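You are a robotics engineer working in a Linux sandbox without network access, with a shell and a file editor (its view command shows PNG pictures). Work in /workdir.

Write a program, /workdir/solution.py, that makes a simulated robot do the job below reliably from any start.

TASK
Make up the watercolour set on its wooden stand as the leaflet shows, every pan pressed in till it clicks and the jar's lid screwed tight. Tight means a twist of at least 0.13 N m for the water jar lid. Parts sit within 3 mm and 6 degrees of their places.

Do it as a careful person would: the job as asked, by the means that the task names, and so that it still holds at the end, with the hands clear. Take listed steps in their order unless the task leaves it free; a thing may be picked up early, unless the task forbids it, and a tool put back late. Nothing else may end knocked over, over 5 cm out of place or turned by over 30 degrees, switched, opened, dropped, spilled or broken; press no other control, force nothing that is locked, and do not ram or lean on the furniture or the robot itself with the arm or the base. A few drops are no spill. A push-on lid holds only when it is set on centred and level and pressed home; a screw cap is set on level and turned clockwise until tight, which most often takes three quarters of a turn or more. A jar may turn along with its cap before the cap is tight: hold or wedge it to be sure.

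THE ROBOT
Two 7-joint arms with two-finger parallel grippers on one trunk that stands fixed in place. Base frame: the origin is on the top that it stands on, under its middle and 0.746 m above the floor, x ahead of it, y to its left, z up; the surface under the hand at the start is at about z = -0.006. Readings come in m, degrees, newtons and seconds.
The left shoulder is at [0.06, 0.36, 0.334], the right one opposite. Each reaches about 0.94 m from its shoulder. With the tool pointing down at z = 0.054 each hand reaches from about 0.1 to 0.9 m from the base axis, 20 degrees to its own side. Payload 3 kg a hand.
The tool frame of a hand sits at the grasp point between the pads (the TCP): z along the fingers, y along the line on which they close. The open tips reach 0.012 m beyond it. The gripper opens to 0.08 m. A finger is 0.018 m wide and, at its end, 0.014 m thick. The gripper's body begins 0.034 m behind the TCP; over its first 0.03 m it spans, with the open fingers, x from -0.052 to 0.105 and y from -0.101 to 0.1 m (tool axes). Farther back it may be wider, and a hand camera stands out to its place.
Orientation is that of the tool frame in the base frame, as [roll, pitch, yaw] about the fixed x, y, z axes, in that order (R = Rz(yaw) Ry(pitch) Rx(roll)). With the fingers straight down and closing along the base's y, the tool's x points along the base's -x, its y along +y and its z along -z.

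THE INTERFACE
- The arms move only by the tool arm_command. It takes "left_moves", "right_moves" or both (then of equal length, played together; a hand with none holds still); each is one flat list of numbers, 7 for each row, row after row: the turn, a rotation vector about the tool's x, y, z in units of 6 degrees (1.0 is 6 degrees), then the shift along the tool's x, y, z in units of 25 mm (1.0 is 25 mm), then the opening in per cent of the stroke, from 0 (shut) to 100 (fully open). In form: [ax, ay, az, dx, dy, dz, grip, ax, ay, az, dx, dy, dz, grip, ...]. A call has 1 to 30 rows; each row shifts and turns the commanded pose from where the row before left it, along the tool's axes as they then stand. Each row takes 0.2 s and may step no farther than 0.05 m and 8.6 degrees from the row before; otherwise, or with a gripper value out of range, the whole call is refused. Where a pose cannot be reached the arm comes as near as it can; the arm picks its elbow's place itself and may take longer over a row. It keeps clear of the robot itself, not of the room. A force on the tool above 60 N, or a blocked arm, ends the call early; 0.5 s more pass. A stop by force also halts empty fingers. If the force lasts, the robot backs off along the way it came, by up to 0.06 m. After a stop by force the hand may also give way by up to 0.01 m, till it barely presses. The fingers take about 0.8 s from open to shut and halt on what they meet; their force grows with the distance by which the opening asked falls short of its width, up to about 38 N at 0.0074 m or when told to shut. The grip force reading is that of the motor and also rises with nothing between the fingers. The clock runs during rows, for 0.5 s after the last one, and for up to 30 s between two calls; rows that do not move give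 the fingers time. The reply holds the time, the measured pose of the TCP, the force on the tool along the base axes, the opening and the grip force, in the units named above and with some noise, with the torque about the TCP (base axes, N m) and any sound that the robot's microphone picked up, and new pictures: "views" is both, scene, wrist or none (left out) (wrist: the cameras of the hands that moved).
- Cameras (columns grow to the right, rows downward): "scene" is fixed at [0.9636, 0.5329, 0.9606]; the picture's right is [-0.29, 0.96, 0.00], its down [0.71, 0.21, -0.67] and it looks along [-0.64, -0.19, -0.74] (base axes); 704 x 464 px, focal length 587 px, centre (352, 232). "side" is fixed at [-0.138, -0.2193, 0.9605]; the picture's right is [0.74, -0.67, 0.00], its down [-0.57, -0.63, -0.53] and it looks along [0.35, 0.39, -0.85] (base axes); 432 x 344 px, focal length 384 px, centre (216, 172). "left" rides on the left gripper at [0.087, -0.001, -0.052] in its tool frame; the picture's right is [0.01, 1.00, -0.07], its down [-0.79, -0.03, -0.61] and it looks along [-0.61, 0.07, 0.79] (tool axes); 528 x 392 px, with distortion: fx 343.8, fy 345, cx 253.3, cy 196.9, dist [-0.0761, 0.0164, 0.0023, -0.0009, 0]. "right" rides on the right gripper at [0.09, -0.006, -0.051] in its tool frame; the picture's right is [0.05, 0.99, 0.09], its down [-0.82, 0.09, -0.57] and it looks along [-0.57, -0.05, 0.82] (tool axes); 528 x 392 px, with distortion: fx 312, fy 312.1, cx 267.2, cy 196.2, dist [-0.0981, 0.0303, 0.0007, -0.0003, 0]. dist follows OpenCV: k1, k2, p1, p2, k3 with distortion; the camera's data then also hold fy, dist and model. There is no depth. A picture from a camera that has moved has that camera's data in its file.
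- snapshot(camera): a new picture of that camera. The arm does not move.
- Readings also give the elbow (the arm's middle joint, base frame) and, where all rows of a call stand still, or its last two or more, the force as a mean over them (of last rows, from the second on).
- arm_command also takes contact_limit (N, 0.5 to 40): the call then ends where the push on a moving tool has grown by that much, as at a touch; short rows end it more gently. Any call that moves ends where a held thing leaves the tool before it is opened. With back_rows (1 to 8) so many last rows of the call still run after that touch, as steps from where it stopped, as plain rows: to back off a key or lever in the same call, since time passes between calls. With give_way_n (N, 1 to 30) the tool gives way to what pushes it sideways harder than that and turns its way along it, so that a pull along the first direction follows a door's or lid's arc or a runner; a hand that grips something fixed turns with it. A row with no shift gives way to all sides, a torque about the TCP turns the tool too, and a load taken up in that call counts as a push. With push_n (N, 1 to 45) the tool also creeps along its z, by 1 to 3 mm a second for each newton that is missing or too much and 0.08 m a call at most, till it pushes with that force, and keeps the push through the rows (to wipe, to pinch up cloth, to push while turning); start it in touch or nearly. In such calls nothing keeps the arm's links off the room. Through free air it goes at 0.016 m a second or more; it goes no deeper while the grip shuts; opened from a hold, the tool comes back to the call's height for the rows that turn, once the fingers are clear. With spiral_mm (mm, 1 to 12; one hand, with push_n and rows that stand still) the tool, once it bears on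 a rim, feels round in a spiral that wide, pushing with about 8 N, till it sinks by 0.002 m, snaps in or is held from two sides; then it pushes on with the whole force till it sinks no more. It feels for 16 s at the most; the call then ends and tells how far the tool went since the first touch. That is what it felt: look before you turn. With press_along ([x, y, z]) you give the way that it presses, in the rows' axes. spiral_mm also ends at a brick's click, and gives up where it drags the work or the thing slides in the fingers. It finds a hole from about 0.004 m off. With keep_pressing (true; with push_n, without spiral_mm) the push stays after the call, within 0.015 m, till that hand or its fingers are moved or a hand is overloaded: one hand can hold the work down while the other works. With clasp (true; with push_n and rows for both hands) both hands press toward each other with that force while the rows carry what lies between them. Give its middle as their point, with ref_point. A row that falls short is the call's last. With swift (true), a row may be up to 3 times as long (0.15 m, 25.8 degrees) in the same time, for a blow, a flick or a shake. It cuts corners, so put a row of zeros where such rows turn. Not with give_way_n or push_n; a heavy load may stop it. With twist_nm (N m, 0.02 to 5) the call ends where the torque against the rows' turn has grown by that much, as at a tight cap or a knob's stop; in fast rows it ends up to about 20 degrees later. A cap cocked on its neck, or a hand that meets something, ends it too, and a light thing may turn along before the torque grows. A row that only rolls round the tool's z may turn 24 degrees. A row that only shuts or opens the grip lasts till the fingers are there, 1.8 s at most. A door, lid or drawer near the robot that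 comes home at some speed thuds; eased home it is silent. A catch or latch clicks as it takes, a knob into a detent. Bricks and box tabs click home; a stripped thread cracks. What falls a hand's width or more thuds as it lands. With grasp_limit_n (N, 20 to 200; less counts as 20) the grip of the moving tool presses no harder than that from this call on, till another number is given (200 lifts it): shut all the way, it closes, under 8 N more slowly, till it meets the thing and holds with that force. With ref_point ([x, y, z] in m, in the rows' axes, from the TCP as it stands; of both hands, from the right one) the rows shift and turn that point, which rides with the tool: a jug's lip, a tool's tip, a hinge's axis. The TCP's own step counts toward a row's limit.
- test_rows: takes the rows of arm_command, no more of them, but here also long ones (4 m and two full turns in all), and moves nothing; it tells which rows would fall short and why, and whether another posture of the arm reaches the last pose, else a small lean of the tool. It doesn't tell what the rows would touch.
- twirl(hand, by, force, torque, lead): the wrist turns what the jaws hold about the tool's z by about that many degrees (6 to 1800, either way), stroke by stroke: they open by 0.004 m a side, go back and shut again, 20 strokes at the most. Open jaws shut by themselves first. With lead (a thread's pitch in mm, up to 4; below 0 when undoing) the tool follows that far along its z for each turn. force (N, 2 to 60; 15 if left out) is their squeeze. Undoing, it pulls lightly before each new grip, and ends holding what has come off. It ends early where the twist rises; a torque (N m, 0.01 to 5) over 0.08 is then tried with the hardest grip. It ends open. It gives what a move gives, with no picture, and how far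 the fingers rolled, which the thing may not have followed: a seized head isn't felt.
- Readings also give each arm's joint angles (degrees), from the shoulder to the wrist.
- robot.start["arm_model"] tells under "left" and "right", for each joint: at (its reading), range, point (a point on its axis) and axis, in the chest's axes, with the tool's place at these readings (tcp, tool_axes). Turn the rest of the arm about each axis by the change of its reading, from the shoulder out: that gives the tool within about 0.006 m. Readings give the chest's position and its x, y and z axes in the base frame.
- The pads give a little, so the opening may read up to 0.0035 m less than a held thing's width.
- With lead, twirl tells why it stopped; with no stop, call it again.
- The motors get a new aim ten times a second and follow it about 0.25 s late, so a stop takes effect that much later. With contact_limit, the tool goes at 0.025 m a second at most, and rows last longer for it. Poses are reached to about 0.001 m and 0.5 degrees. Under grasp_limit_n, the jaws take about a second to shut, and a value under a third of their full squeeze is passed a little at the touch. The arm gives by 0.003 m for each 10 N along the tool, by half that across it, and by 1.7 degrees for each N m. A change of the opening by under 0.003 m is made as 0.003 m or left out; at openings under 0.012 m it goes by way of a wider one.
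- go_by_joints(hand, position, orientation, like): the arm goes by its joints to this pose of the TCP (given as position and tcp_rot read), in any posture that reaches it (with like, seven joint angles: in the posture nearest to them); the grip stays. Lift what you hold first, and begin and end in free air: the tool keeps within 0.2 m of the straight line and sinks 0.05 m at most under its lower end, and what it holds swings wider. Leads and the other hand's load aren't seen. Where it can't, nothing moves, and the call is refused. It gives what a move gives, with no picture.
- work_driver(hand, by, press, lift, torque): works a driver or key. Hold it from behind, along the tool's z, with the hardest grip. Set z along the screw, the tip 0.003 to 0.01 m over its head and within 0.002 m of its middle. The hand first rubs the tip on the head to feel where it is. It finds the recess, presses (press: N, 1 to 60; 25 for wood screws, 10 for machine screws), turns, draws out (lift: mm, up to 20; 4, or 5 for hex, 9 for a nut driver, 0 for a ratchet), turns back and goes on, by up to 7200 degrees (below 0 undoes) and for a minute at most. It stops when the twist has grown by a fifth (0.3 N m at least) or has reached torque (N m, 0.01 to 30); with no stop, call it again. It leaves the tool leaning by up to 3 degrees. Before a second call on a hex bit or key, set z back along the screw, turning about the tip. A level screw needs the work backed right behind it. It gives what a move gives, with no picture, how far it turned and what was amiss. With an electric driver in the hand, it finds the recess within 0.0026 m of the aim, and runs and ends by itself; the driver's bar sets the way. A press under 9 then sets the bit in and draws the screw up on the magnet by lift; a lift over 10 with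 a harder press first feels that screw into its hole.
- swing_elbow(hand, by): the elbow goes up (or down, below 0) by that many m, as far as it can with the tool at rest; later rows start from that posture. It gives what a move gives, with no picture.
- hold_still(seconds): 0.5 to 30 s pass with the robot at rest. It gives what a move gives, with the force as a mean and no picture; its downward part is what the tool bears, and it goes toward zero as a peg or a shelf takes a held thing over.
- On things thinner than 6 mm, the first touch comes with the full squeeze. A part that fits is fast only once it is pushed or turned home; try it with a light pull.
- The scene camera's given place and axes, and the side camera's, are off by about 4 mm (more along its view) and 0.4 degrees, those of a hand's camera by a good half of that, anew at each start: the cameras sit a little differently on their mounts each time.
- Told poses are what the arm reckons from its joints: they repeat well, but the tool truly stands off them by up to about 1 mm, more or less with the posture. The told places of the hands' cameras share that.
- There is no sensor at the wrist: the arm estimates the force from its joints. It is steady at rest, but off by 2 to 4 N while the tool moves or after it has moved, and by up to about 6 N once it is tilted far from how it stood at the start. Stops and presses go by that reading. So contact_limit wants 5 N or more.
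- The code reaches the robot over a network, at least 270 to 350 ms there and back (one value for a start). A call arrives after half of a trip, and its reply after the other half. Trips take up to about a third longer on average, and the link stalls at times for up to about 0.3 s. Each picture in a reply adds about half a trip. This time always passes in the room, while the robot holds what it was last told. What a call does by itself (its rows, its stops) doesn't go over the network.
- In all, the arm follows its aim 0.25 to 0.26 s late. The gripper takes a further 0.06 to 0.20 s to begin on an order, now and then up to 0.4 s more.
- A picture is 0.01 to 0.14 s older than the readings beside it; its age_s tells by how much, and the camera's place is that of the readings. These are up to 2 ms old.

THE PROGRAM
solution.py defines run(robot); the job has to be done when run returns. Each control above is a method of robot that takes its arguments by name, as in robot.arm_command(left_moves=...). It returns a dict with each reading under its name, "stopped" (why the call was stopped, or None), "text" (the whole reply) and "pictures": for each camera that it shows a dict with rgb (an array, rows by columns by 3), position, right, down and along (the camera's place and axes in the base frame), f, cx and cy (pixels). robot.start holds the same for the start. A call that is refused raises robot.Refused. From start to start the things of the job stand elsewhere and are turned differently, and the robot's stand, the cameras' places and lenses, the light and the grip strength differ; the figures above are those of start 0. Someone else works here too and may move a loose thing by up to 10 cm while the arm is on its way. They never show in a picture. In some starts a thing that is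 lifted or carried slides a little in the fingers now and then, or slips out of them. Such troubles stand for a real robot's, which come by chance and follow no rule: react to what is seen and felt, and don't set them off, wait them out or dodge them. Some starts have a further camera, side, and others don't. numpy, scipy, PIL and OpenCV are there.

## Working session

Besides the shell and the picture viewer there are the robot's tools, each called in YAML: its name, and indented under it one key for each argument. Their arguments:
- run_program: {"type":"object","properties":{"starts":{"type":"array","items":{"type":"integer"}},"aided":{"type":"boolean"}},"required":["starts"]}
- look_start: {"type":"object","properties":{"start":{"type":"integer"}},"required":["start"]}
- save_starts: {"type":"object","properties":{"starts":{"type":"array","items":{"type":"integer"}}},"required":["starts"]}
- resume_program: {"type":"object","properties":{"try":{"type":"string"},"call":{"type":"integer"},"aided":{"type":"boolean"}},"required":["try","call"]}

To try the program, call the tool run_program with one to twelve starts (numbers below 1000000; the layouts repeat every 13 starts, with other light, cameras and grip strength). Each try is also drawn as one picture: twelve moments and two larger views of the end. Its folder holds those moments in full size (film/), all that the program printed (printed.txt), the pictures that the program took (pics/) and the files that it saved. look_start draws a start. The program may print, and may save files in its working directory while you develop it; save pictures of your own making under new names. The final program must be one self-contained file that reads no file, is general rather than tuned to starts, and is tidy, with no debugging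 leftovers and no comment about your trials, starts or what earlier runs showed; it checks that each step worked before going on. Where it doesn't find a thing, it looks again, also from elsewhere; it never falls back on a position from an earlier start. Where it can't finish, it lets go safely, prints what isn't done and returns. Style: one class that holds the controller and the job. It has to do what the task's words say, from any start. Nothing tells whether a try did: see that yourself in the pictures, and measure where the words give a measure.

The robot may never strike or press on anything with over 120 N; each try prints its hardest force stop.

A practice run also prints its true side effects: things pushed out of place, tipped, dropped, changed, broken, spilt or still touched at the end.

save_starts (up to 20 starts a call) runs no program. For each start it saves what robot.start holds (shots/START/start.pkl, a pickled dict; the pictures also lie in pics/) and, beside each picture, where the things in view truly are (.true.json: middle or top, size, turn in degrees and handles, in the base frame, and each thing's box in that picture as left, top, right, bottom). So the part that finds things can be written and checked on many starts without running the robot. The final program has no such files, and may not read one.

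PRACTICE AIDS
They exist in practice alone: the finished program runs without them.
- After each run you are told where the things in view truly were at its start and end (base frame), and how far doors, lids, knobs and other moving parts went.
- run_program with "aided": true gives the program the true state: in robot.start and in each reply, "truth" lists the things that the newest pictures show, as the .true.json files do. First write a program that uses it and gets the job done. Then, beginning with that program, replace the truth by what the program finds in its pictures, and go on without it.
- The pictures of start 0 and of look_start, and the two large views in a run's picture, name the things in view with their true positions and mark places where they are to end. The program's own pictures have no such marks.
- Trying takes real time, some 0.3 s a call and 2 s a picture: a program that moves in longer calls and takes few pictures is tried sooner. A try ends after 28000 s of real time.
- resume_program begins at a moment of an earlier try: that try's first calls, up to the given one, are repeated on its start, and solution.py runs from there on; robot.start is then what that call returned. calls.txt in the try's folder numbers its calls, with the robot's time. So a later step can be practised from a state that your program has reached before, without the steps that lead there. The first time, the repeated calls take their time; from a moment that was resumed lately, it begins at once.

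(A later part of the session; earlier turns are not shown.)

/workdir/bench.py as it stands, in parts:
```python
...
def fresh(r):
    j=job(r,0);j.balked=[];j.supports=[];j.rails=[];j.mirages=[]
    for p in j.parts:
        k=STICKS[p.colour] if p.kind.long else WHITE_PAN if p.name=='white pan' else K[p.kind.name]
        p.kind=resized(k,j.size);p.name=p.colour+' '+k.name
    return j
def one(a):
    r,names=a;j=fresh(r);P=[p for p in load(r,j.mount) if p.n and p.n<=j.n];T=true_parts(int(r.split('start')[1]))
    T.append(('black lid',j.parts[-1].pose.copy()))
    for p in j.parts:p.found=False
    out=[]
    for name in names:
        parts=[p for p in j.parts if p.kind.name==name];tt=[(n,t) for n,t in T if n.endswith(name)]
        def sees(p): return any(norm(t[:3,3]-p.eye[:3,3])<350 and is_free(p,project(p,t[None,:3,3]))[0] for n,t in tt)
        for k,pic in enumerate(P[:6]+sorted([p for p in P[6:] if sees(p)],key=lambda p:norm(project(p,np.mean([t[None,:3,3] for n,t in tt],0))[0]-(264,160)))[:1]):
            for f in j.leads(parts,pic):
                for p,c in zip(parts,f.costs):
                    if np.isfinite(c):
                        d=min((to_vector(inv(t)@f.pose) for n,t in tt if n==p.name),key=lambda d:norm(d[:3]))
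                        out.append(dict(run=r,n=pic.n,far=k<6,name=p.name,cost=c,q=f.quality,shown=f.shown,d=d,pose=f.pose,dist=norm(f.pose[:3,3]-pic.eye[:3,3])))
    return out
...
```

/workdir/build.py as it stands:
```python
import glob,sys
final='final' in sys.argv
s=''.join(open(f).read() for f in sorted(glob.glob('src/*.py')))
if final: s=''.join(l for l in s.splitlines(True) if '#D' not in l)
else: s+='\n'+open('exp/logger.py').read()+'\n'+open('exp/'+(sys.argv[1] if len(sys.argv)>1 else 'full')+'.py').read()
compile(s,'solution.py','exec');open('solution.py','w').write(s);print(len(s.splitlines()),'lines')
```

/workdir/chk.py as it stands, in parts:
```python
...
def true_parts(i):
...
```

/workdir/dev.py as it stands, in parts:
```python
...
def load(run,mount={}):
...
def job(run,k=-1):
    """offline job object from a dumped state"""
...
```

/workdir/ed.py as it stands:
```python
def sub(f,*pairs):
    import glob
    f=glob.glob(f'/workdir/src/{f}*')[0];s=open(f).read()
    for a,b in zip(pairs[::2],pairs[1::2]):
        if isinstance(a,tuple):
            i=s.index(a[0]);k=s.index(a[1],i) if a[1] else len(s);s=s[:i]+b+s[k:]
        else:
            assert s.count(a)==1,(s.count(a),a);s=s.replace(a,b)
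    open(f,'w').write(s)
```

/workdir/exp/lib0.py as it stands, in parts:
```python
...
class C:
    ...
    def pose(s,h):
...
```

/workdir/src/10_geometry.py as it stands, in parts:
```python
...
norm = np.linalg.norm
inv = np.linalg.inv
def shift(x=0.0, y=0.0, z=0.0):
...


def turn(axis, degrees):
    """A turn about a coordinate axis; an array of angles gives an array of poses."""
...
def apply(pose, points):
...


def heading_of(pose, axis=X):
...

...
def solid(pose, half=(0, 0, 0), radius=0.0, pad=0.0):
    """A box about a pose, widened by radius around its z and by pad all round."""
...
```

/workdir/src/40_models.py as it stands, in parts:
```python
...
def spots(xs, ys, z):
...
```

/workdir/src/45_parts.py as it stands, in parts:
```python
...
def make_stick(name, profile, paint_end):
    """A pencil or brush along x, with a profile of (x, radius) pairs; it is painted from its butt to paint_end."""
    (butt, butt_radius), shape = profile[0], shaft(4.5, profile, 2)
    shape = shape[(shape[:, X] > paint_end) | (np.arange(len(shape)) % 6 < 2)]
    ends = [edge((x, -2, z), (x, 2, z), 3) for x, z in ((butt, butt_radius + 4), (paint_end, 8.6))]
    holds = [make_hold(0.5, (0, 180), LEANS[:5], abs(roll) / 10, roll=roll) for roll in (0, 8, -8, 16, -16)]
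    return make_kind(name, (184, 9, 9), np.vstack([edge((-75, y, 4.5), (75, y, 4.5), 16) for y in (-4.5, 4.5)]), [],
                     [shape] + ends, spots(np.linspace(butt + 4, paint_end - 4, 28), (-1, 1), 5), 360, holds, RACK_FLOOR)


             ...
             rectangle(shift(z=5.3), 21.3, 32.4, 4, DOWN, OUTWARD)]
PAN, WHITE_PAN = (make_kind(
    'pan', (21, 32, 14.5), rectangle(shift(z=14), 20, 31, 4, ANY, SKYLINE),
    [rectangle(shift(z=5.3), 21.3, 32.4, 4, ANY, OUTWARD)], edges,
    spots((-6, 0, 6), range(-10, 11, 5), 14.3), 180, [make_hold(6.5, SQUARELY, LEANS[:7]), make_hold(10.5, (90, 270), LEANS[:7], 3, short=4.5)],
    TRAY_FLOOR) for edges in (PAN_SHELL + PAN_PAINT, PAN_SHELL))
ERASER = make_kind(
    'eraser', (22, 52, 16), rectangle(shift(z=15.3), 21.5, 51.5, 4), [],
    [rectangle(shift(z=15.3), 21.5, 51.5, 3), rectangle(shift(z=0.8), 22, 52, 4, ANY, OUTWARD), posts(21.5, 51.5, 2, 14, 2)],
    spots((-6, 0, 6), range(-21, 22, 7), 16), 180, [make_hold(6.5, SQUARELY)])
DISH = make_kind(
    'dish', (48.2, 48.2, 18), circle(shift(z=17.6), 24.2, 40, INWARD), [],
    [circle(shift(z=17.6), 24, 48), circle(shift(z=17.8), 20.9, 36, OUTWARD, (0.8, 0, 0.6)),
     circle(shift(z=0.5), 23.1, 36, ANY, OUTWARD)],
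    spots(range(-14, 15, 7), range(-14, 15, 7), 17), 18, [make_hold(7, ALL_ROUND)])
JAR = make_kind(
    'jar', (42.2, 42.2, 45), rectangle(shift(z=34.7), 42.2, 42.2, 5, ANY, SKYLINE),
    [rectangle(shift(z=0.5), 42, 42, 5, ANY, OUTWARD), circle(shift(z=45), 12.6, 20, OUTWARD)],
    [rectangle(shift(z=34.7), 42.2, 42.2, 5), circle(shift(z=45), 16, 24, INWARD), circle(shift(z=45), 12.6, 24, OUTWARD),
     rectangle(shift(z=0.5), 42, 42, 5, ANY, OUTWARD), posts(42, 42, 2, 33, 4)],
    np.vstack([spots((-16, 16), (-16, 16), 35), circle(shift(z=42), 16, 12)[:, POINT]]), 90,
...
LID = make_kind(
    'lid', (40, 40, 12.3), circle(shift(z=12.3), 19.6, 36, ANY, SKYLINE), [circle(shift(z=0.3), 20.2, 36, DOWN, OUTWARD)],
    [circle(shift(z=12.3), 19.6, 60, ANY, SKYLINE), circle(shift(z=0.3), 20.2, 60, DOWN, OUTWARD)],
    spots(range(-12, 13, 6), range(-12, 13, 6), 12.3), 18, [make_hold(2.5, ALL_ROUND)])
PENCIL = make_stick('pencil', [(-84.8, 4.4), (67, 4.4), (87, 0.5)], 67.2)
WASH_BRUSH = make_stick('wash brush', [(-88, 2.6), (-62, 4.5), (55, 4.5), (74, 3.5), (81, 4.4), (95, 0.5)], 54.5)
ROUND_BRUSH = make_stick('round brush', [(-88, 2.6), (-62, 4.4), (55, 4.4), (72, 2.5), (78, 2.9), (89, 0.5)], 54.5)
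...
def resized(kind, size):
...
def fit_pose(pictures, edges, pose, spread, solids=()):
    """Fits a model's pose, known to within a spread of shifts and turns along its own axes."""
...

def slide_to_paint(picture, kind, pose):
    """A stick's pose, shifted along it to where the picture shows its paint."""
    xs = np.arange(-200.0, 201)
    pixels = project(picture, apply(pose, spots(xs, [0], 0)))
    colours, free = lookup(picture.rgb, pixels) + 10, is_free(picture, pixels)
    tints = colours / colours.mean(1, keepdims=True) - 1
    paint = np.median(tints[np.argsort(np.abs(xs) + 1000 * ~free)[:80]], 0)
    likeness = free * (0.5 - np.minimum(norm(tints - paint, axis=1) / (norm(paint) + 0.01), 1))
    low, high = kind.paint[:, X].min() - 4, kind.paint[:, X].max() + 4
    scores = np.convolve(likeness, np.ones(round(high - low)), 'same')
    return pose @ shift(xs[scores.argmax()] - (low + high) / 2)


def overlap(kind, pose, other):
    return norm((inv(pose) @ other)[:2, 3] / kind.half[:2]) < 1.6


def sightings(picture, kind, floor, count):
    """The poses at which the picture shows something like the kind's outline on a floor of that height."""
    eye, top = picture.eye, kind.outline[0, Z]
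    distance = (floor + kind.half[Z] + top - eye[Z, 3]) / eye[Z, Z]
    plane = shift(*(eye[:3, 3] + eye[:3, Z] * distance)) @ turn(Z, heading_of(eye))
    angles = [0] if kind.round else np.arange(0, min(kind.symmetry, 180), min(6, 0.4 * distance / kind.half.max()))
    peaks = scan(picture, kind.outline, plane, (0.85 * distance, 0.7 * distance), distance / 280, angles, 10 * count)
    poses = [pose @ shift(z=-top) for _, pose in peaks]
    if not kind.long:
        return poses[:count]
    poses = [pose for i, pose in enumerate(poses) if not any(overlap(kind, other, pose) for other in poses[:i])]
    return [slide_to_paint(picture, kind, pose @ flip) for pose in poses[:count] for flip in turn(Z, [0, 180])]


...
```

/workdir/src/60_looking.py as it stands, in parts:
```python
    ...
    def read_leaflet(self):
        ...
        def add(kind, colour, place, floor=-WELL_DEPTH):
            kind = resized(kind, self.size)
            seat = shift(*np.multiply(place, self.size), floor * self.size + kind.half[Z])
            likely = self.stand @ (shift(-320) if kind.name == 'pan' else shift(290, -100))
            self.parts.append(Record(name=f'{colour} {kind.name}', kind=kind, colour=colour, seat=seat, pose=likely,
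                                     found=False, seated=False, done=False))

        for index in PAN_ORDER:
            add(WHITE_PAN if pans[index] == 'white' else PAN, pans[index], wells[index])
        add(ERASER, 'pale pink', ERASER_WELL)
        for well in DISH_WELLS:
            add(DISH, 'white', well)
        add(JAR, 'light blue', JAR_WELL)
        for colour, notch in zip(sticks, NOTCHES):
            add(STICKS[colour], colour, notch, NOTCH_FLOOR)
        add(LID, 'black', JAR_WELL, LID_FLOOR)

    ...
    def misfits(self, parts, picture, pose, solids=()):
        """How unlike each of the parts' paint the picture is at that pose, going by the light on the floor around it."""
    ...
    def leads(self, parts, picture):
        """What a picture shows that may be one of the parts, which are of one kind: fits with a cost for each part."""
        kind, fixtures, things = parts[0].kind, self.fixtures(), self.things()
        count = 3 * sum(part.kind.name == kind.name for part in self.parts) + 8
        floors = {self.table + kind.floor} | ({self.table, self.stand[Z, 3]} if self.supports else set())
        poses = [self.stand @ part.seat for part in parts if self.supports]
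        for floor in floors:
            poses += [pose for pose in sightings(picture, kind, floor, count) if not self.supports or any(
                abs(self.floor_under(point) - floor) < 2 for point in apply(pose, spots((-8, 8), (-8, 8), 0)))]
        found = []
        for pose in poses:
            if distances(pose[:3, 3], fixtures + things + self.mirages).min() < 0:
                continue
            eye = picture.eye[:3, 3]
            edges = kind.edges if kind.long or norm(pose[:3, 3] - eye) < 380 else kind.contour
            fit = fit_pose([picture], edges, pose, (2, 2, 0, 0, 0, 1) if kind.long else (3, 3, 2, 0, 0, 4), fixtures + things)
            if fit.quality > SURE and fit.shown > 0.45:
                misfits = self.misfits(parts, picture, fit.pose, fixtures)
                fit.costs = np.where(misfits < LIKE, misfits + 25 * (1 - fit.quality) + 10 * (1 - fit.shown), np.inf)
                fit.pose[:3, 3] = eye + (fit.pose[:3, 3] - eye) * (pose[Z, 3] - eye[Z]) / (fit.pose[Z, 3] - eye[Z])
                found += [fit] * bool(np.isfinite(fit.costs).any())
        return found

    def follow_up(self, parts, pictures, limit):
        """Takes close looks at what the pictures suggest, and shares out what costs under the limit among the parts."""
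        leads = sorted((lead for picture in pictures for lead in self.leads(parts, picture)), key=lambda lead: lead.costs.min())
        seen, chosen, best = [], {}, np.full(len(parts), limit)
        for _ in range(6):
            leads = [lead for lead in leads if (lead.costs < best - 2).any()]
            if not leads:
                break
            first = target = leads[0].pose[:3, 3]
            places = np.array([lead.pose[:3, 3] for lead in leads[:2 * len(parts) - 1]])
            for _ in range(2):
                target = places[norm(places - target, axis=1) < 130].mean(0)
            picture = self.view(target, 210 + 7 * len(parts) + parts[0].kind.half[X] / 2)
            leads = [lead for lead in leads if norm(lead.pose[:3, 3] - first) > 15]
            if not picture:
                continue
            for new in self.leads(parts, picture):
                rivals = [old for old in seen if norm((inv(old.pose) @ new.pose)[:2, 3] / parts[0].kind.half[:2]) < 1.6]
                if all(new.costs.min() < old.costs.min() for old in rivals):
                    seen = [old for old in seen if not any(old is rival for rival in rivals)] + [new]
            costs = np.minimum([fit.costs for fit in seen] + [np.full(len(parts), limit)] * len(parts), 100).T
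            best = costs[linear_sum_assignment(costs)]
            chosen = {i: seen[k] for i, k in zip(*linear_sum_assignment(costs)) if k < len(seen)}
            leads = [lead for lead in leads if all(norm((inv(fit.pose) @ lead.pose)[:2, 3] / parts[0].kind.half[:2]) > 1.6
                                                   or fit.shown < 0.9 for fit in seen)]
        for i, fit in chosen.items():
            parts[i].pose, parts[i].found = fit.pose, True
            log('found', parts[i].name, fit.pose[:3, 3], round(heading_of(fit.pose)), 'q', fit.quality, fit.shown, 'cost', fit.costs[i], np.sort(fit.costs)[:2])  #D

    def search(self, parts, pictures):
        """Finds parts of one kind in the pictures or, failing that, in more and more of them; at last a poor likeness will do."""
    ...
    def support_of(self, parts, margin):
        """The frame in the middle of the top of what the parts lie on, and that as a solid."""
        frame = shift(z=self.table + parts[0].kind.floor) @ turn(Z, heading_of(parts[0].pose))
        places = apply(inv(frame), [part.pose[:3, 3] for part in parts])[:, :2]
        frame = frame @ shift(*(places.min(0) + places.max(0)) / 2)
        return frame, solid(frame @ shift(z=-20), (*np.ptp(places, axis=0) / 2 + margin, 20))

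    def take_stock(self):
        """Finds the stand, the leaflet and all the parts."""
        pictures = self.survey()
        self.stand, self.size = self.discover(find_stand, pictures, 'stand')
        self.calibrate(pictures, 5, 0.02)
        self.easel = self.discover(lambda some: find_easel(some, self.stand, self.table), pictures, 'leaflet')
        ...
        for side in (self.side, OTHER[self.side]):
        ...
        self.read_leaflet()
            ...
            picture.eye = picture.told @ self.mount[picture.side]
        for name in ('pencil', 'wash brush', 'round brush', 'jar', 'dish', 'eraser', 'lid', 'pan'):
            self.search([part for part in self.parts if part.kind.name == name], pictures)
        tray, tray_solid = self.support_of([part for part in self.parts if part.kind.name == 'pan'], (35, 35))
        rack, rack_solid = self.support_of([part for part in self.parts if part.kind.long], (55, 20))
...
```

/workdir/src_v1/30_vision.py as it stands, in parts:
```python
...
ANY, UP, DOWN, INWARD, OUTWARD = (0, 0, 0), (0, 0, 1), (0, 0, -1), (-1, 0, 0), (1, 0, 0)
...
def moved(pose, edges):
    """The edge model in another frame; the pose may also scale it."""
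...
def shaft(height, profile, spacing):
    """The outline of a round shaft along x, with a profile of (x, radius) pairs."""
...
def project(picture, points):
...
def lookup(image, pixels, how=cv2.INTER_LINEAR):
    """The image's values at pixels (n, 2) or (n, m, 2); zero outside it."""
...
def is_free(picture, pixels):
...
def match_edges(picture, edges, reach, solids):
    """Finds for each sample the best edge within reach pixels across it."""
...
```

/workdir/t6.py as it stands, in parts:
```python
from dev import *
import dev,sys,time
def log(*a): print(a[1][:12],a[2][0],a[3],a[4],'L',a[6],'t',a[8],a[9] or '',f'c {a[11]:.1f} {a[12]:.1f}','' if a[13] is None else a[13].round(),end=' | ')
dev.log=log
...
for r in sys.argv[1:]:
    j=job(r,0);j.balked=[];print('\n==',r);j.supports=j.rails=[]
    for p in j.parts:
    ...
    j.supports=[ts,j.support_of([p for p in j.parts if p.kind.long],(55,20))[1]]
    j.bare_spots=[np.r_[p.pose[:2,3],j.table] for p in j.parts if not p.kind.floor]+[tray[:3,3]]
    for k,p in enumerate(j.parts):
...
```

View /workdir/v/b.png

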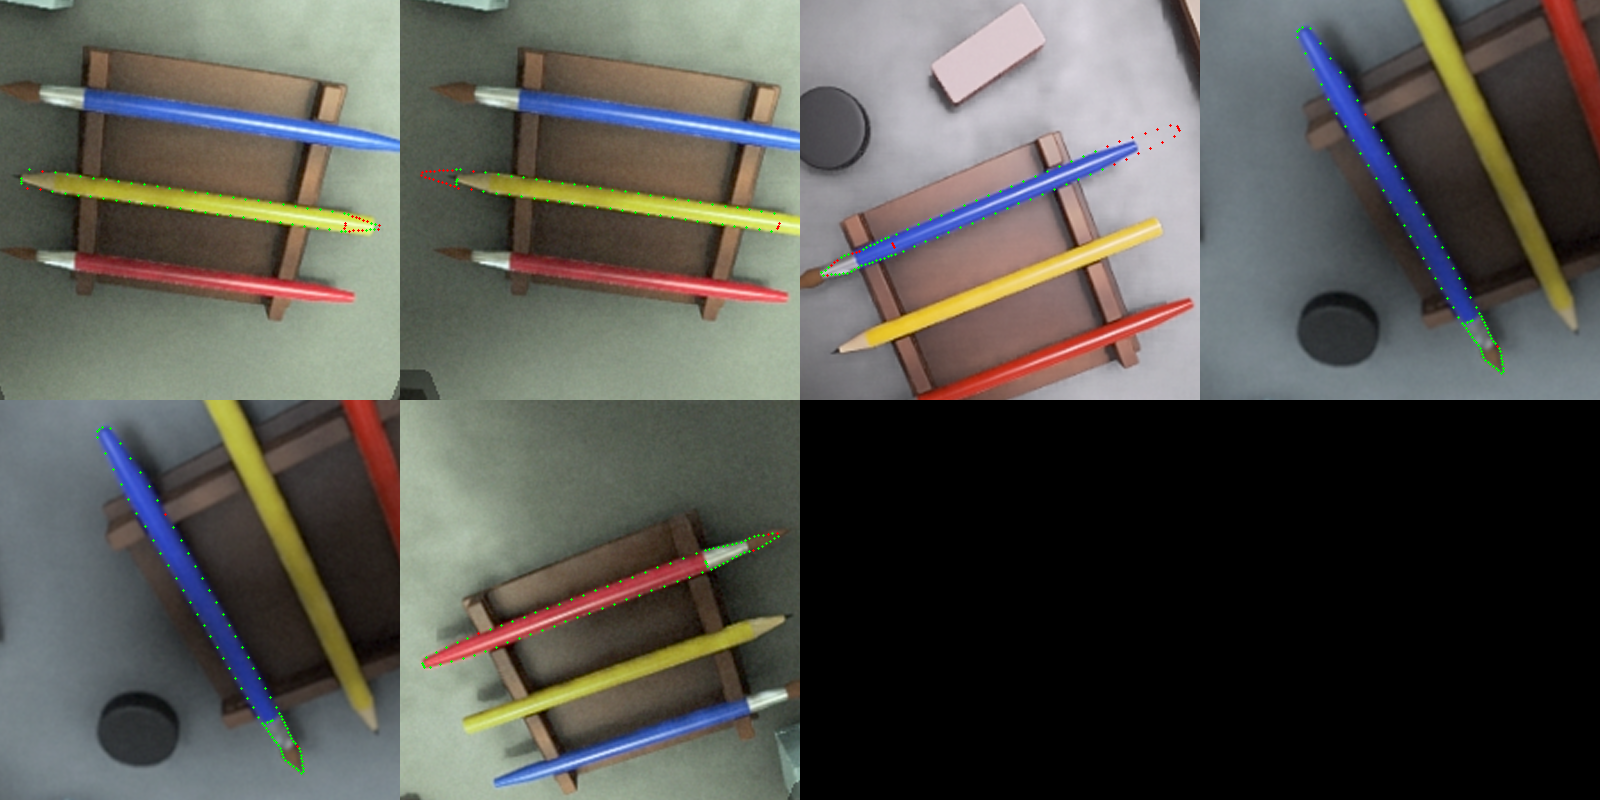

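View /workdir/v/a.png

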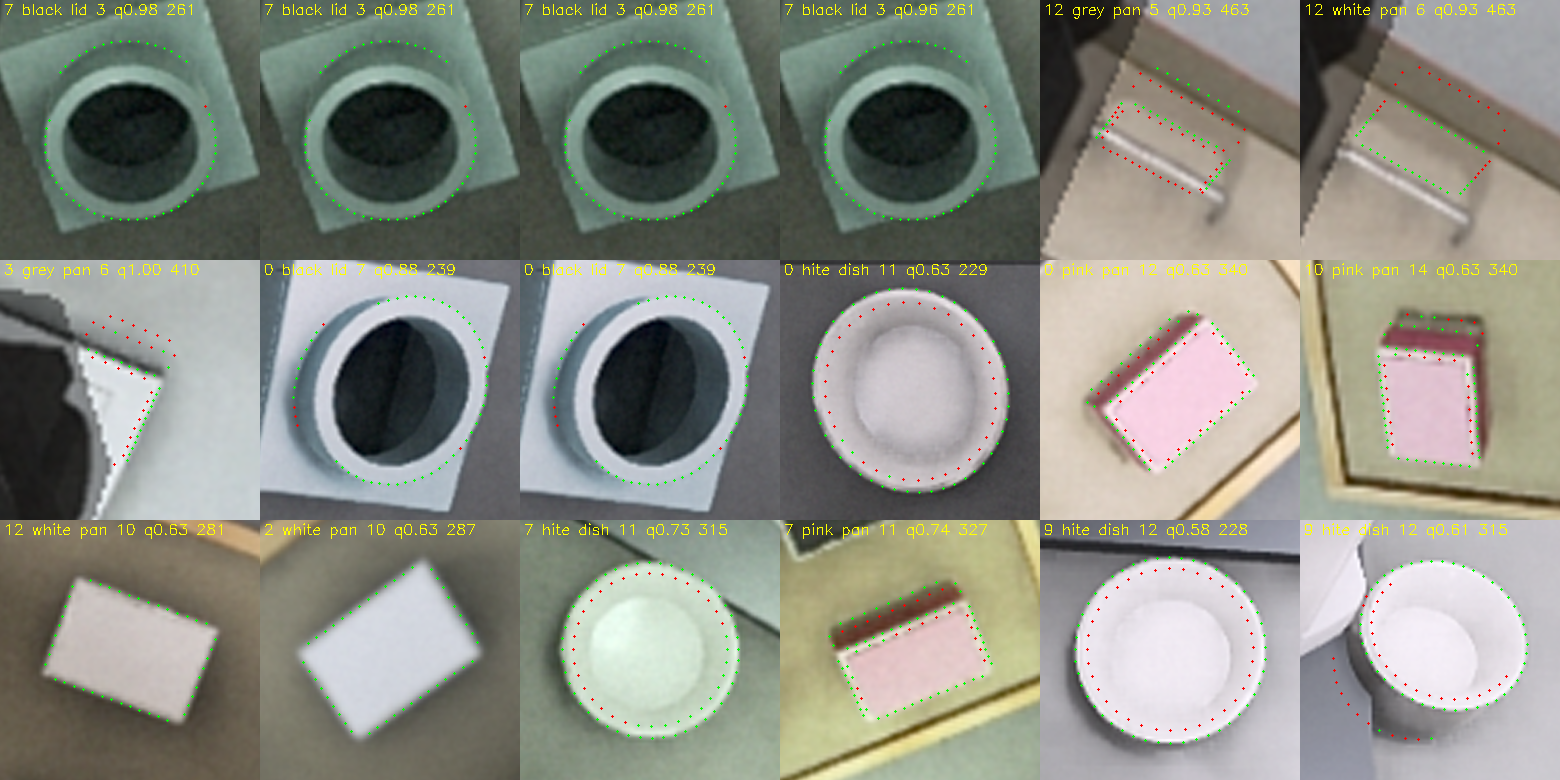

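```bash
cd /workdir && python - <<'E'
from ed import sub
sub('45',
("def slide_to_paint","def overlap"),
'''def slide_along(picture, edges, pose):
    """A stick's pose, shifted along it to where its outline best meets the picture's edges."""
    poses = [pose @ shift(x) for x in range(-40, 41, 2)]
    view = match_edges(picture, np.vstack([moved(inv(picture.eye) @ pose, edges) for pose in poses]), 1.3, ())
    return poses[np.where(view.shown, view.weights, 0.6).reshape(len(poses), -1).sum(1).argmax()]


''',
"    return [slide_to_paint(picture, kind, pose @ flip) for pose in poses[:count] for flip in turn(Z, [0, 180])]\n",
'''    fits = [fit_pose([picture], shaft(0, [(-55, 4.5), (55, 4.5)], 6), pose, (0, 3, 0, 0, 0, 2)) for pose in poses[:count]]
    return [slide_along(picture, kind.edges, fit.pose @ flip) for fit in fits if fit.quality > 0.5 for flip in turn(Z, [0, 180])]
''',
"PAN, WHITE_PAN =","PAN, PALE_PAN =",
"20.9, 36, OUTWARD, (0.8, 0, 0.6))","20.9, 36, OUTWARD, OUTWARD)")
sub('60',"WHITE_PAN if pans[index] == 'white' else PAN","PALE_PAN if pans[index] in ('white', 'pink') else PAN",
("            picture = self.view(target, 210","        for i, fit in chosen"),
'''            picture = self.view(target, 205 + 4 * len(parts) + kind.half[X] / 2)
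            leads = [lead for lead in leads if norm(lead.pose[:3, 3] - first) > 15]
            for new in self.leads(parts, picture) if picture else []:
                if new.near and all(new.costs.min() < old.costs.min() for old in seen if overlap(kind, old.pose, new.pose)):
                    seen = [old for old in seen if not overlap(kind, old.pose, new.pose)] + [new]
            costs = np.minimum([fit.costs + straying(fit) for fit in seen] + [np.full(len(parts), limit)] * len(parts), 100).T
            best = costs[linear_sum_assignment(costs)]
            chosen = {i: seen[k] for i, k in zip(*linear_sum_assignment(costs)) if k < len(seen)}
            leads = [lead for lead in leads if not any(overlap(kind, fit.pose, lead.pose) and fit.shown > 0.9 for fit in seen)]
''',
'''        leads = sorted((lead for picture in pictures''','''        def straying(fit):
            """The cost of lying away from the other pans, which all start on one tray."""
            pans = seen + [part for part in self.parts if part.found and part.kind.name == 'pan']
            way = norm(fit.pose[:2, 3] - np.median([pan.pose[:2, 3] for pan in pans], 0))
            return np.clip(way / 10 - 18, 0, 12) if kind.name == 'pan' and not self.supports else 0

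        kind = parts[0].kind
        leads = sorted((lead for picture in pictures''',
'''            edges = kind.edges if kind.long or norm(pose[:3, 3] - eye) < 380 else kind.contour
''','''            near = norm(pose[:3, 3] - eye) < 360
            edges = kind.edges if near or kind.long else kind.contour
''',
"                misfits = self.misfits(parts, picture, fit.pose, fixtures)\n","                fit.near, misfits = near, self.misfits(parts, picture, fit.pose, fixtures)\n",
'''            kind = resized(kind, self.size)
''','''            model, kind = kind, resized(kind, self.size)
''',"kind=kind, colour=colour, seat=seat, pose=likely,\n                                     found","model=model, kind=kind, colour=colour, seat=seat,\n                                     pose=likely, found",
'''        for name in ('pencil', 'wash brush', 'round brush', 'jar', 'dish', 'eraser', 'lid', 'pan'):
            self.search([part for part in self.parts if part.kind.name == name], pictures)
''','''        for model in (PENCIL, WASH_BRUSH, ROUND_BRUSH, JAR, DISH, ERASER, LID, PAN, PALE_PAN):
            self.search([part for part in self.parts if part.model is model], pictures)
''')
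s=open('bench.py').read()
s=s.replace("WHITE_PAN if p.name=='white pan'","PALE_PAN if p.name in('white pan','pink pan')").replace("p.kind=resized","p.model=k;p.kind=resized")
s=s.replace("""    for name in names:
        parts=[p for p in j.parts if p.kind.name==name]""","""    for m in (PENCIL, WASH_BRUSH, ROUND_BRUSH, JAR, DISH, ERASER, LID, PAN, PALE_PAN):
        name=m.name
        if name not in names: continue
        parts=[p for p in j.parts if p.model is m]""")
s=s.replace("    for p in j.parts:p.found=False","    for p in j.parts:p.found=False\n    J=[p for p in j.parts if p.model is JAR][0]").replace("        def sees","        J.found=m is LID\n        def sees")
open('bench.py','w').write(s)
E
export OMP_NUM_THREADS=1 OPENBLAS_NUM_THREADS=1; time python bench.py "pencil,wash brush,round brush,dish,lid,pan" runs/013_* runs/010_* runs/008_start3 runs/009_start6
```

```text
013 0 penci 3/12 8/-(11)x-3 | wash 2/- 3/-(7)x-4 | round 2/19 7/-(15)x-5 | dish 1/15 2/- | lid 0/23 1/25 | grey 1/1 1/4 | yello 5/4 6/7 | orang 2/4 2/4 | white 0/2 0/2 | pink 1/1 3/12
013 10 penci 2/15 3/-(8)x-3 | wash 2/21 5/-(8)x-3 | round 3/19 6/-(7)x-4 | dish 1/21 6/- | lid 1/15 2/- | grey 1/2 1/10 | red 1/6 4/6 | orang 7/3 3/9 | brown 1/2 3/14 | black 1/6 4/6 | white 2/3 1/3
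013 12 penci 2/14 4/-(8)x-2 | wash 4/- 4/-(7)x-4 | round 4/18 7/-(9)x-3 | dish 0/21 1/- | lid 1/- 3/- | grey 0/2 1/5 | green 2/13 21/14 | red 3/7 6/5 | orang 2/3 4/12 | black 2/5 8/6 | white 1/1 1/2 | pink 1/2 1/10
013 2 penci 4/10 7/-(13)x-2 | wash 5/27 6/-(8)x-4 | round 3/18 7/-(9)x-3 | dish 1/- 1/23 | lid 6/17 4/- | grey 1/3 7/14 | blue 2/10 10/21 | purpl 1/9 12/18 | green 1/16 12/19 | yello 2/5 8/20 | orang 2/3 9/14 | brown 1/4 8/15 | black 1/7 10/11 | white 1/1 1/2 | pink 2/5 2/9
013 7 penci 3/14 7/-(12)x-2 | wash 4/26 8/-(10)x-3 | round 4/18 9/-(15)x-4 | dish 2/19 2/- | lid 0/16 4/- | grey 1/3 0/11 | black 1/5 5/4 | white 2/3 2/3
013 8 penci 3/11 4/-(9)x-2 | wash 8/25 5/-(9)x-2 | round 8/22 11/-(10)x-8 | dish 2/12 2/- | lid 4/9 1/16 | grey 1/4 1/5 | orang 3/5 3/5 | brown 1/4 1/11 | white 2/3 4/3
013 9 penci 2/12 4/-(9)x-1 | wash 1/- 3/-(6)x-3 | round 5/17 6/-(8)x5 | dish 1/20 1/- | lid 0/- 2/27 | grey 1/2 3/8 | red 1/8 7/7 | orang 3/6 3/10 | brown 1/5 7/8 | black 1/5 9/7 | white 0/2 1/4 | pink 1/1 4/13
010 1 penci 2/14 6/-(13)x-4 | wash 2/25 5/-(13)x-3 | round 3/16 8/24(11)x-3 | dish 1/26 1/- | lid 0/- 5/- | grey 0/2 2/9 | orang 2/4 1/7 | brown 1/5 7/10 | black 1/2 2/6 | white 1/2 2/3
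010 11 penci 2/13 7/-(11)x-1 | wash 6/- 2/-(5)x-4 | round 6/19 6/-(11)x-3 | dish 1/10 3/23 | lid 0/15 3/- | grey 1/3 1/14 | yello 2/4 4/13 | black 1/6 10/6 | white 2/3 2/2
010 4 penci 3/12 5/-(10)x-2 | wash 8/25 4/-(8)x-4 | round 5/18 3/19(10)x-4 | dish 1/20 4/- | lid 0/13 3/23 | grey 0/1 0/6 | brown 0/1 0/9 | white 1/2 1/3
008 3 penci 2/13 5/-(11)x-5 | wash 3/- 3/-(7)x-2 | round 3/19 7/20(11)x-2 | dish 2/16 2/- | lid 0/18 2/- | grey 2/1 1/6 | purpl 2/10 10/11 | red 4/9 3/4 | brown 2/3 6/4 | black 1/4 1/4 | white 1/4 1/4 | pink 4/8 9/9
009 6 penci 2/15 4/-(9)x-2 | wash 4/22 4/-(7)x-4 | round 3/21 5/-(7)x-4 | dish 1/15 2/- | lid 0/- 3/- | grey 0/1 1/5 | yello 4/3 3/9 | orang 5/5 1/4 | brown 1/3 2/11 | black 3/5 1/6 | white 0/2 1/4
real	3m4.462s
user	5m51.852s
sys	0m6.272s
```

```bash
cd /workdir && python - <<'E'
from ed import sub
sub('45',
("def slide_along","def overlap"),
'''def slide_along(picture, kind, pose):
    """A stick's pose, either way round and shifted along it, at which its outline and its paint best meet the picture."""
    poses = np.array([pose @ flip @ shift(x) for flip in turn(Z, [0, 180]) for x in range(-44, 45, 2)])
    view = match_edges(picture, np.vstack([moved(inv(picture.eye) @ pose, kind.edges) for pose in poses]), 1.3, ())
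    outlined = np.where(view.shown, view.weights, 0.7).reshape(len(poses), -1)
    pixels = project(picture, apply(poses, kind.paint))
    colours = lookup(picture.rgb, pixels) + 10
    tints = colours / colours.mean(2, keepdims=True) - 1
    paint = np.median(tints, (0, 1))
    painted = np.where(is_free(picture, pixels), np.clip(tints @ paint / (0.8 * paint @ paint + 0.01), 0, 1), 0.7)
    return poses[(outlined.mean(1) + 1.5 * painted.reshape(len(poses), -1, 2).max(2).mean(1)).argmax()]


''',
"    return [slide_along(picture, kind.edges, fit.pose @ flip) for fit in fits if fit.quality > 0.5 for flip in turn(Z, [0, 180])]\n",
"    return [slide_along(picture, kind, fit.pose) for fit in fits if fit.quality > 0.5]\n",
"spots(np.linspace(butt + 4, paint_end - 4, 28), (-1, 1), 5)","spots(np.arange(butt + 2, paint_end - 1, 2.5), (-1.5, 1.5), 4.5)")
E
export OMP_NUM_THREADS=1 OPENBLAS_NUM_THREADS=1; time python bench.py "pencil,wash brush,round brush" runs/013_* runs/010_* runs/008_start3 runs/009_*
```

```text
"""
Traceback (most recent call last):
  File "/workdir/bench.py", line 15, in one
    T.append(('black lid',j.parts[-1].pose.copy()))
                          ~~~~~~~^^^^
IndexError: list index out of range
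"""

The above exception was the direct cause of the following exception:

Traceback (most recent call last):
  File "/workdir/bench.py", line 35, in <module>
    R=sum(Pool(2).map(one,[(r,names) for r in runs],1),[]);pickle.dump(R,open('v/bench.pkl','wb'))
          ~~~~~~~~~~~^^^^^^^^^^^^^^^^^^^^^^^^^^^^^^^^^
IndexError: list index out of range

real	2m54.983s
user	5m22.778s
sys	0m7.929s
```

```bash
cd /workdir && export OMP_NUM_THREADS=1 OPENBLAS_NUM_THREADS=1; time python bench.py "pencil,wash brush,round brush" runs/013_* runs/010_* runs/008_start3 runs/009_start{6,21,12}
```

```text
013 0 penci 2/13 8/-(99)x-3 | wash 2/- 2/-(99)x-4 | round 2/18 7/-(99)x-5
013 10 penci 2/20 3/-(99)x-3 | wash 2/- 3/-(99)x-3 | round 3/19 4/-(99)x-4
013 12 penci 2/14 4/-(99)x-2 | wash 4/25 3/-(99)x-4 | round 4/19 5/-(99)x-3
013 2 penci 3/11 7/-(99)x-2 | wash 5/26 6/-(99)x-4 | round 3/20 6/-(99)x-3
013 7 penci 3/15 5/-(99)x-2 | wash 3/- 6/-(99)x-3 | round 4/20 9/-(99)x-4
013 8 penci 2/15 3/-(99)x-2 | wash 9/26 4/-(99)x-2 | round 9/25 5/-(99)x-3
013 9 penci 3/13 3/-(99)x-1 | wash 1/- 2/-(99)x-3 | round 5/17 3/-(99)x-2
010 1 penci 2/14 6/-(99)x-4 | wash 2/25 5/-(99)x-3 | round 3/17 7/24(99)x-3
010 11 penci 2/13 6/-(99)x-1 | wash 6/- 2/-(99)x-4 | round 5/19 5/-(99)x-3
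010 4 penci 3/16 5/-(99)x-2 | wash 8/29 3/-(99)x-4 | round 5/20 3/19(99)x-4
008 3 penci 2/14 4/-(99)x-0 | wash 3/- 2/-(99)x-2 | round 3/20 7/21(99)x-2
009 6 penci 2/15 4/-(99)x-2 | wash 4/23 3/-(99)x-4 | round 3/22 4/-(99)x-4
009 21 penci 3/18 5/-(99)x-3 | wash 8/- 5/28(99)x-4 | round 8/18 8/-(99)x-4
009 12 penci 2/14 4/-(99)x-4 | wash 3/- 3/-(99)x-4 | round 3/19 5/-(99)x-4
real	2m16.094s
user	4m16.569s
sys	0m7.025s
```

View /workdir/start0/pics/000_scene.png

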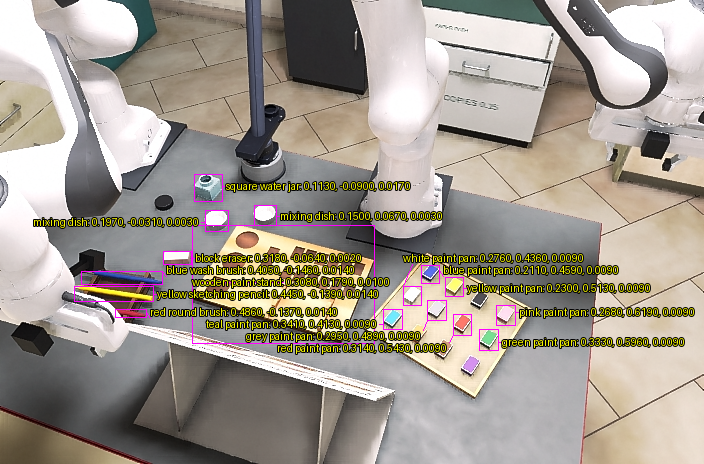

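```bash
cd /workdir && python - <<'E'
from ed import sub
sub('60',
'''        frame = shift(z=self.table + parts[0].kind.floor) @ turn(Z, heading_of(parts[0].pose))
        places = apply(inv(frame), [part.pose[:3, 3] for part in parts])[:, :2]
''','''        middle = np.median([part.pose[:3, 3] for part in parts], 0)
        poses = sorted((part.pose for part in parts), key=lambda pose: norm(pose[:3, 3] - middle))
        frame = shift(*poses[0][:2, 3], self.table + parts[0].kind.floor) @ turn(Z, heading_of(poses[0]))
        places = apply(inv(frame), [pose[:3, 3] for pose in poses])[:, :2]
        places = places[norm(places, axis=1) < 160]
''')
s=open('t6.py').read()
s=s.replace("import dev,sys,time","import dev,sys,time\nfrom bench import fresh,true_parts")
s=s[:s.index("    j=job(r,0)")]+'''    r=r.split('/')[-1];j=fresh(r);print('\\n==',r);T=true_parts(int(r.split('start')[1]))
    for p in j.parts:
        c=[t for n,t in T if n==p.name]
        if c and (p.kind.long or norm(c[0][:3,3]-p.pose[:3,3])>5 and p.kind.name=='pan'):p.pose=c[0]
        p.pose[2,3]=j.table+p.kind.floor+p.kind.half[2]
    tray,ts=j.support_of([p for p in j.parts if p.kind.name=='pan'],(35,35))
    rack,rs=j.support_of([p for p in j.parts if p.kind.long],(55,20));j.supports=[ts,rs]
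    j.rails=[solid(rack @ shift(x * j.size, z=-15), (5, 65, 20)) for x in (-50, 50)]
'''+s[s.index("    j.bare_spots"):]
open('t6.py','w').write(s)
E
export OMP_NUM_THREADS=1 OPENBLAS_NUM_THREADS=1; (python t6.py runs/013_start{0,2,7,8} 009_start6 > v/o1 2>&1 & python t6.py runs/013_start{9,10,12} 008_start3 010_start11 > v/o2 2>&1; wait); cat v/o1 v/o2
```

```text
== 013_start0
white pan l 180 0 L 36 t 6.5  c 2.1 3.8  | blue pan l 90 90 L 36 t 6.5  c 4.5 3.1  | orange pan r 0 0 L 36 t 6.5  c 2.4 3.1  | 
== 013_start2
pink pan r 180 0 L -12 t 6.5  c 2.5 4.9  | white dish r 324 108 L 47 t 7  c 2.8 2.9  | white dish r 306 36 L 53 t 7  c 4.7 4.2  | 
== 013_start7
white dish r 252 108 L 47 t 7  c 6.4 2.8  | 
== 013_start8
pink pan l 0 180 L 36 t 6.5  c 1.3 4.4  | brown pan l 0 180 L 36 t 6.5  c 1.3 5.4  | orange pan l 0 180 L 36 t 6.5  c 1.3 8.7  | black pan l 270 90 L 36 t 10.5  c 4.9 7.6  | white dish r 126 252 L -12 t 7  c 4.5 1.4  | light blue j r 342 162 L 47 t 36.5  c 7.5 4.1  | black lid l 126 90 L 36 t 2.5  c 6.0 1.8  | 
== 009_start6
yellow pan l 90 90 L 47 t 6.5  c 3.6 3.4  | white pan l 90 90 L 36 t 10.5  c 4.8 7.5  | orange pan l 180 0 L 36 t 6.5  c 3.0 4.4  | red pan l 180 0 L 36 t 6.5  c 2.9 3.1  | blue pan l 90 90 L 47 t 10.5  c 9.5 11.9  | grey pan l 180 0 L 47 t 6.5  c 2.5 9.7  | purple pan l 180 0 L 47 t 6.5  c 2.2 4.4  | brown pan l 180 0 L 47 t 6.5  c 2.3 3.4  | 
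== 013_start9
pink pan r 0 180 L 24 t 6.5  c 4.0 2.4  | pale pink er r 90 90 L 36 t 6.5  c 3.1 2.6  | white dish r 342 126 L 53 t 7  c 6.0 3.7 [ 312. -225.   19.] | white dish r 252 108 L 47 t 7  c 4.2 2.6  | light blue j r 180 180 L 53 t 18  c 5.1 3.8  | 
== 013_start10
blue pan r 270 90 L 36 t 6.5  c 2.6 3.0  | green pan l 90 270 L -24 t 6.5  c 0.9 0.7 [298.  68.  19.] | teal pan r 0 180 L -12 t 6.5  c 4.3 1.6  | white dish r 306 324 L -24 t 7  c 5.4 1.5  | light blue j l 234 234 L -32 t 36.5  c 6.1 3.0  | 
== 013_start12
pink pan r 0 180 L 36 t 6.5  c 3.9 2.8  | white dish r 288 36 L 53 t 7  c 6.6 4.8  | white dish l 144 234 L -24 t 7  c 5.8 1.7  | light blue j r 180 180 L 36 t 18  c 1.5 1.4 [ 376. -153.   36.] | slow 9 yellow penci l 0 0 L -12 t 0.5 -16 c 3.0 3.7  | 
== 008_start3
white dish r 252 108 L 47 t 7  c 2.8 2.7  | yellow penci r 0 0 L 12 t 0.5 -8 c 1.9 2.6  | 
== 010_start11
pink pan r 270 90 L 36 t 6.5  c 2.6 1.3 [ 344. -149.   20.] | black pan r 270 270 L -24 t 6.5  c 2.2 1.0 [ 344. -149.   20.] | 
```

```bash
cd /workdir && python build.py rest && python -m pyflakes solution.py 2>/dev/null | head; export OMP_NUM_THREADS=1; cat > t16.py <<'E'
# offline search with recorded pictures standing in for new views
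from bench import *
import dev
dev.log=lambda *a:print(*[np.round(x,1) if isinstance(x,(np.ndarray,float)) else x for x in a])
r=sys.argv[1];j=fresh(r);P=[p for p in load(r,j.mount) if p.n and p.n<=j.n]
for p in j.parts:p.found=False
j.view=lambda t,d,*a:min(P[6:],key=lambda p:norm(project(p,t[None])[0]-(264,160))+abs(norm(t-p.eye[:3,3])-d)/3)
for m in (DISH,PAN,PALE_PAN): j.search([p for p in j.parts if p.model is m],P[:6])
E
python t16.py 013_start12
```

```text
1520 lines
found white dish [ 166.8 -287.5    4.8] 96 q 1.0 1.0 cost 0.5 [0.5 0.5]
found white dish [ 179.  -379.1    4.8] 96 q 0.9607843 1.0 cost 1.7 [1.7 1.7]
found yellow pan [248.6 218.2  10.1] -74 q 0.75714284 1.0 cost 7.8 [ 7.8 13.9]
found purple pan [339.1 348.2  10.1] -74 q 0.8333333 1.0 cost 5.7 [ 5.7 13. ]
found orange pan [366.2 251.6  10.1] -74 q 0.94285715 1.0 cost 4.2 [4.2 4.9]
found red pan [293.7 283.3  10.1] -74 q 0.8908642 1.0 cost 6.2 [ 6.2 17.2]
found blue pan [262.2 170.2  10.1] -74 q 1.0 1.0 cost 1.3 [1.3 inf]
found grey pan [307.5 235.   10.1] -74 q 1.0 1.0 cost 0.5 [0.5 6.1]
found green pan [278.4 337.7  10.1] -74 q 0.66646326 1.0 cost 21.3 [21.3  inf]
found brown pan [352.8 300.2  10.1] -74 q 0.85753316 1.0 cost 4.6 [4.6 9.7]
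found teal pan [379.9 203.5  10.1] -74 q 1.0 1.0 cost 1.4 [1.4 inf]
found black pan [234.8 266.8  10.1] -74 q 0.7282609 1.0 cost 8.0 [ 8.  11.9]
found white pan [321.3 186.8  10.1] -74 q 1.0 1.0 cost 1.0 [ 1.  12.3]
found pink pan [221.4 314.5  10.1] -74 q 1.0 1.0 cost 1.3 [ 1.3 10.5]
```

```bash
cd /workdir && python - <<'E'
from ed import sub
sub('60',"            leads = [lead for lead in leads if not any(overlap(kind, fit.pose, lead.pose) and fit.shown > 0.9 for fit in seen)]\n",
'''            settled = [fit.pose for fit in seen if fit.shown > 0.9 and fit.costs.min() < 10]
            leads = [lead for lead in leads if not any(overlap(kind, pose, lead.pose) for pose in settled)]
''')
E
python build.py rest && OMP_NUM_THREADS=1 python t16.py 013_start12 | grep green
```

```text
1521 lines
found green pan [278.4 337.7  10.1] -74 q 0.66646326 1.0 cost 21.3 [21.3  inf]
```

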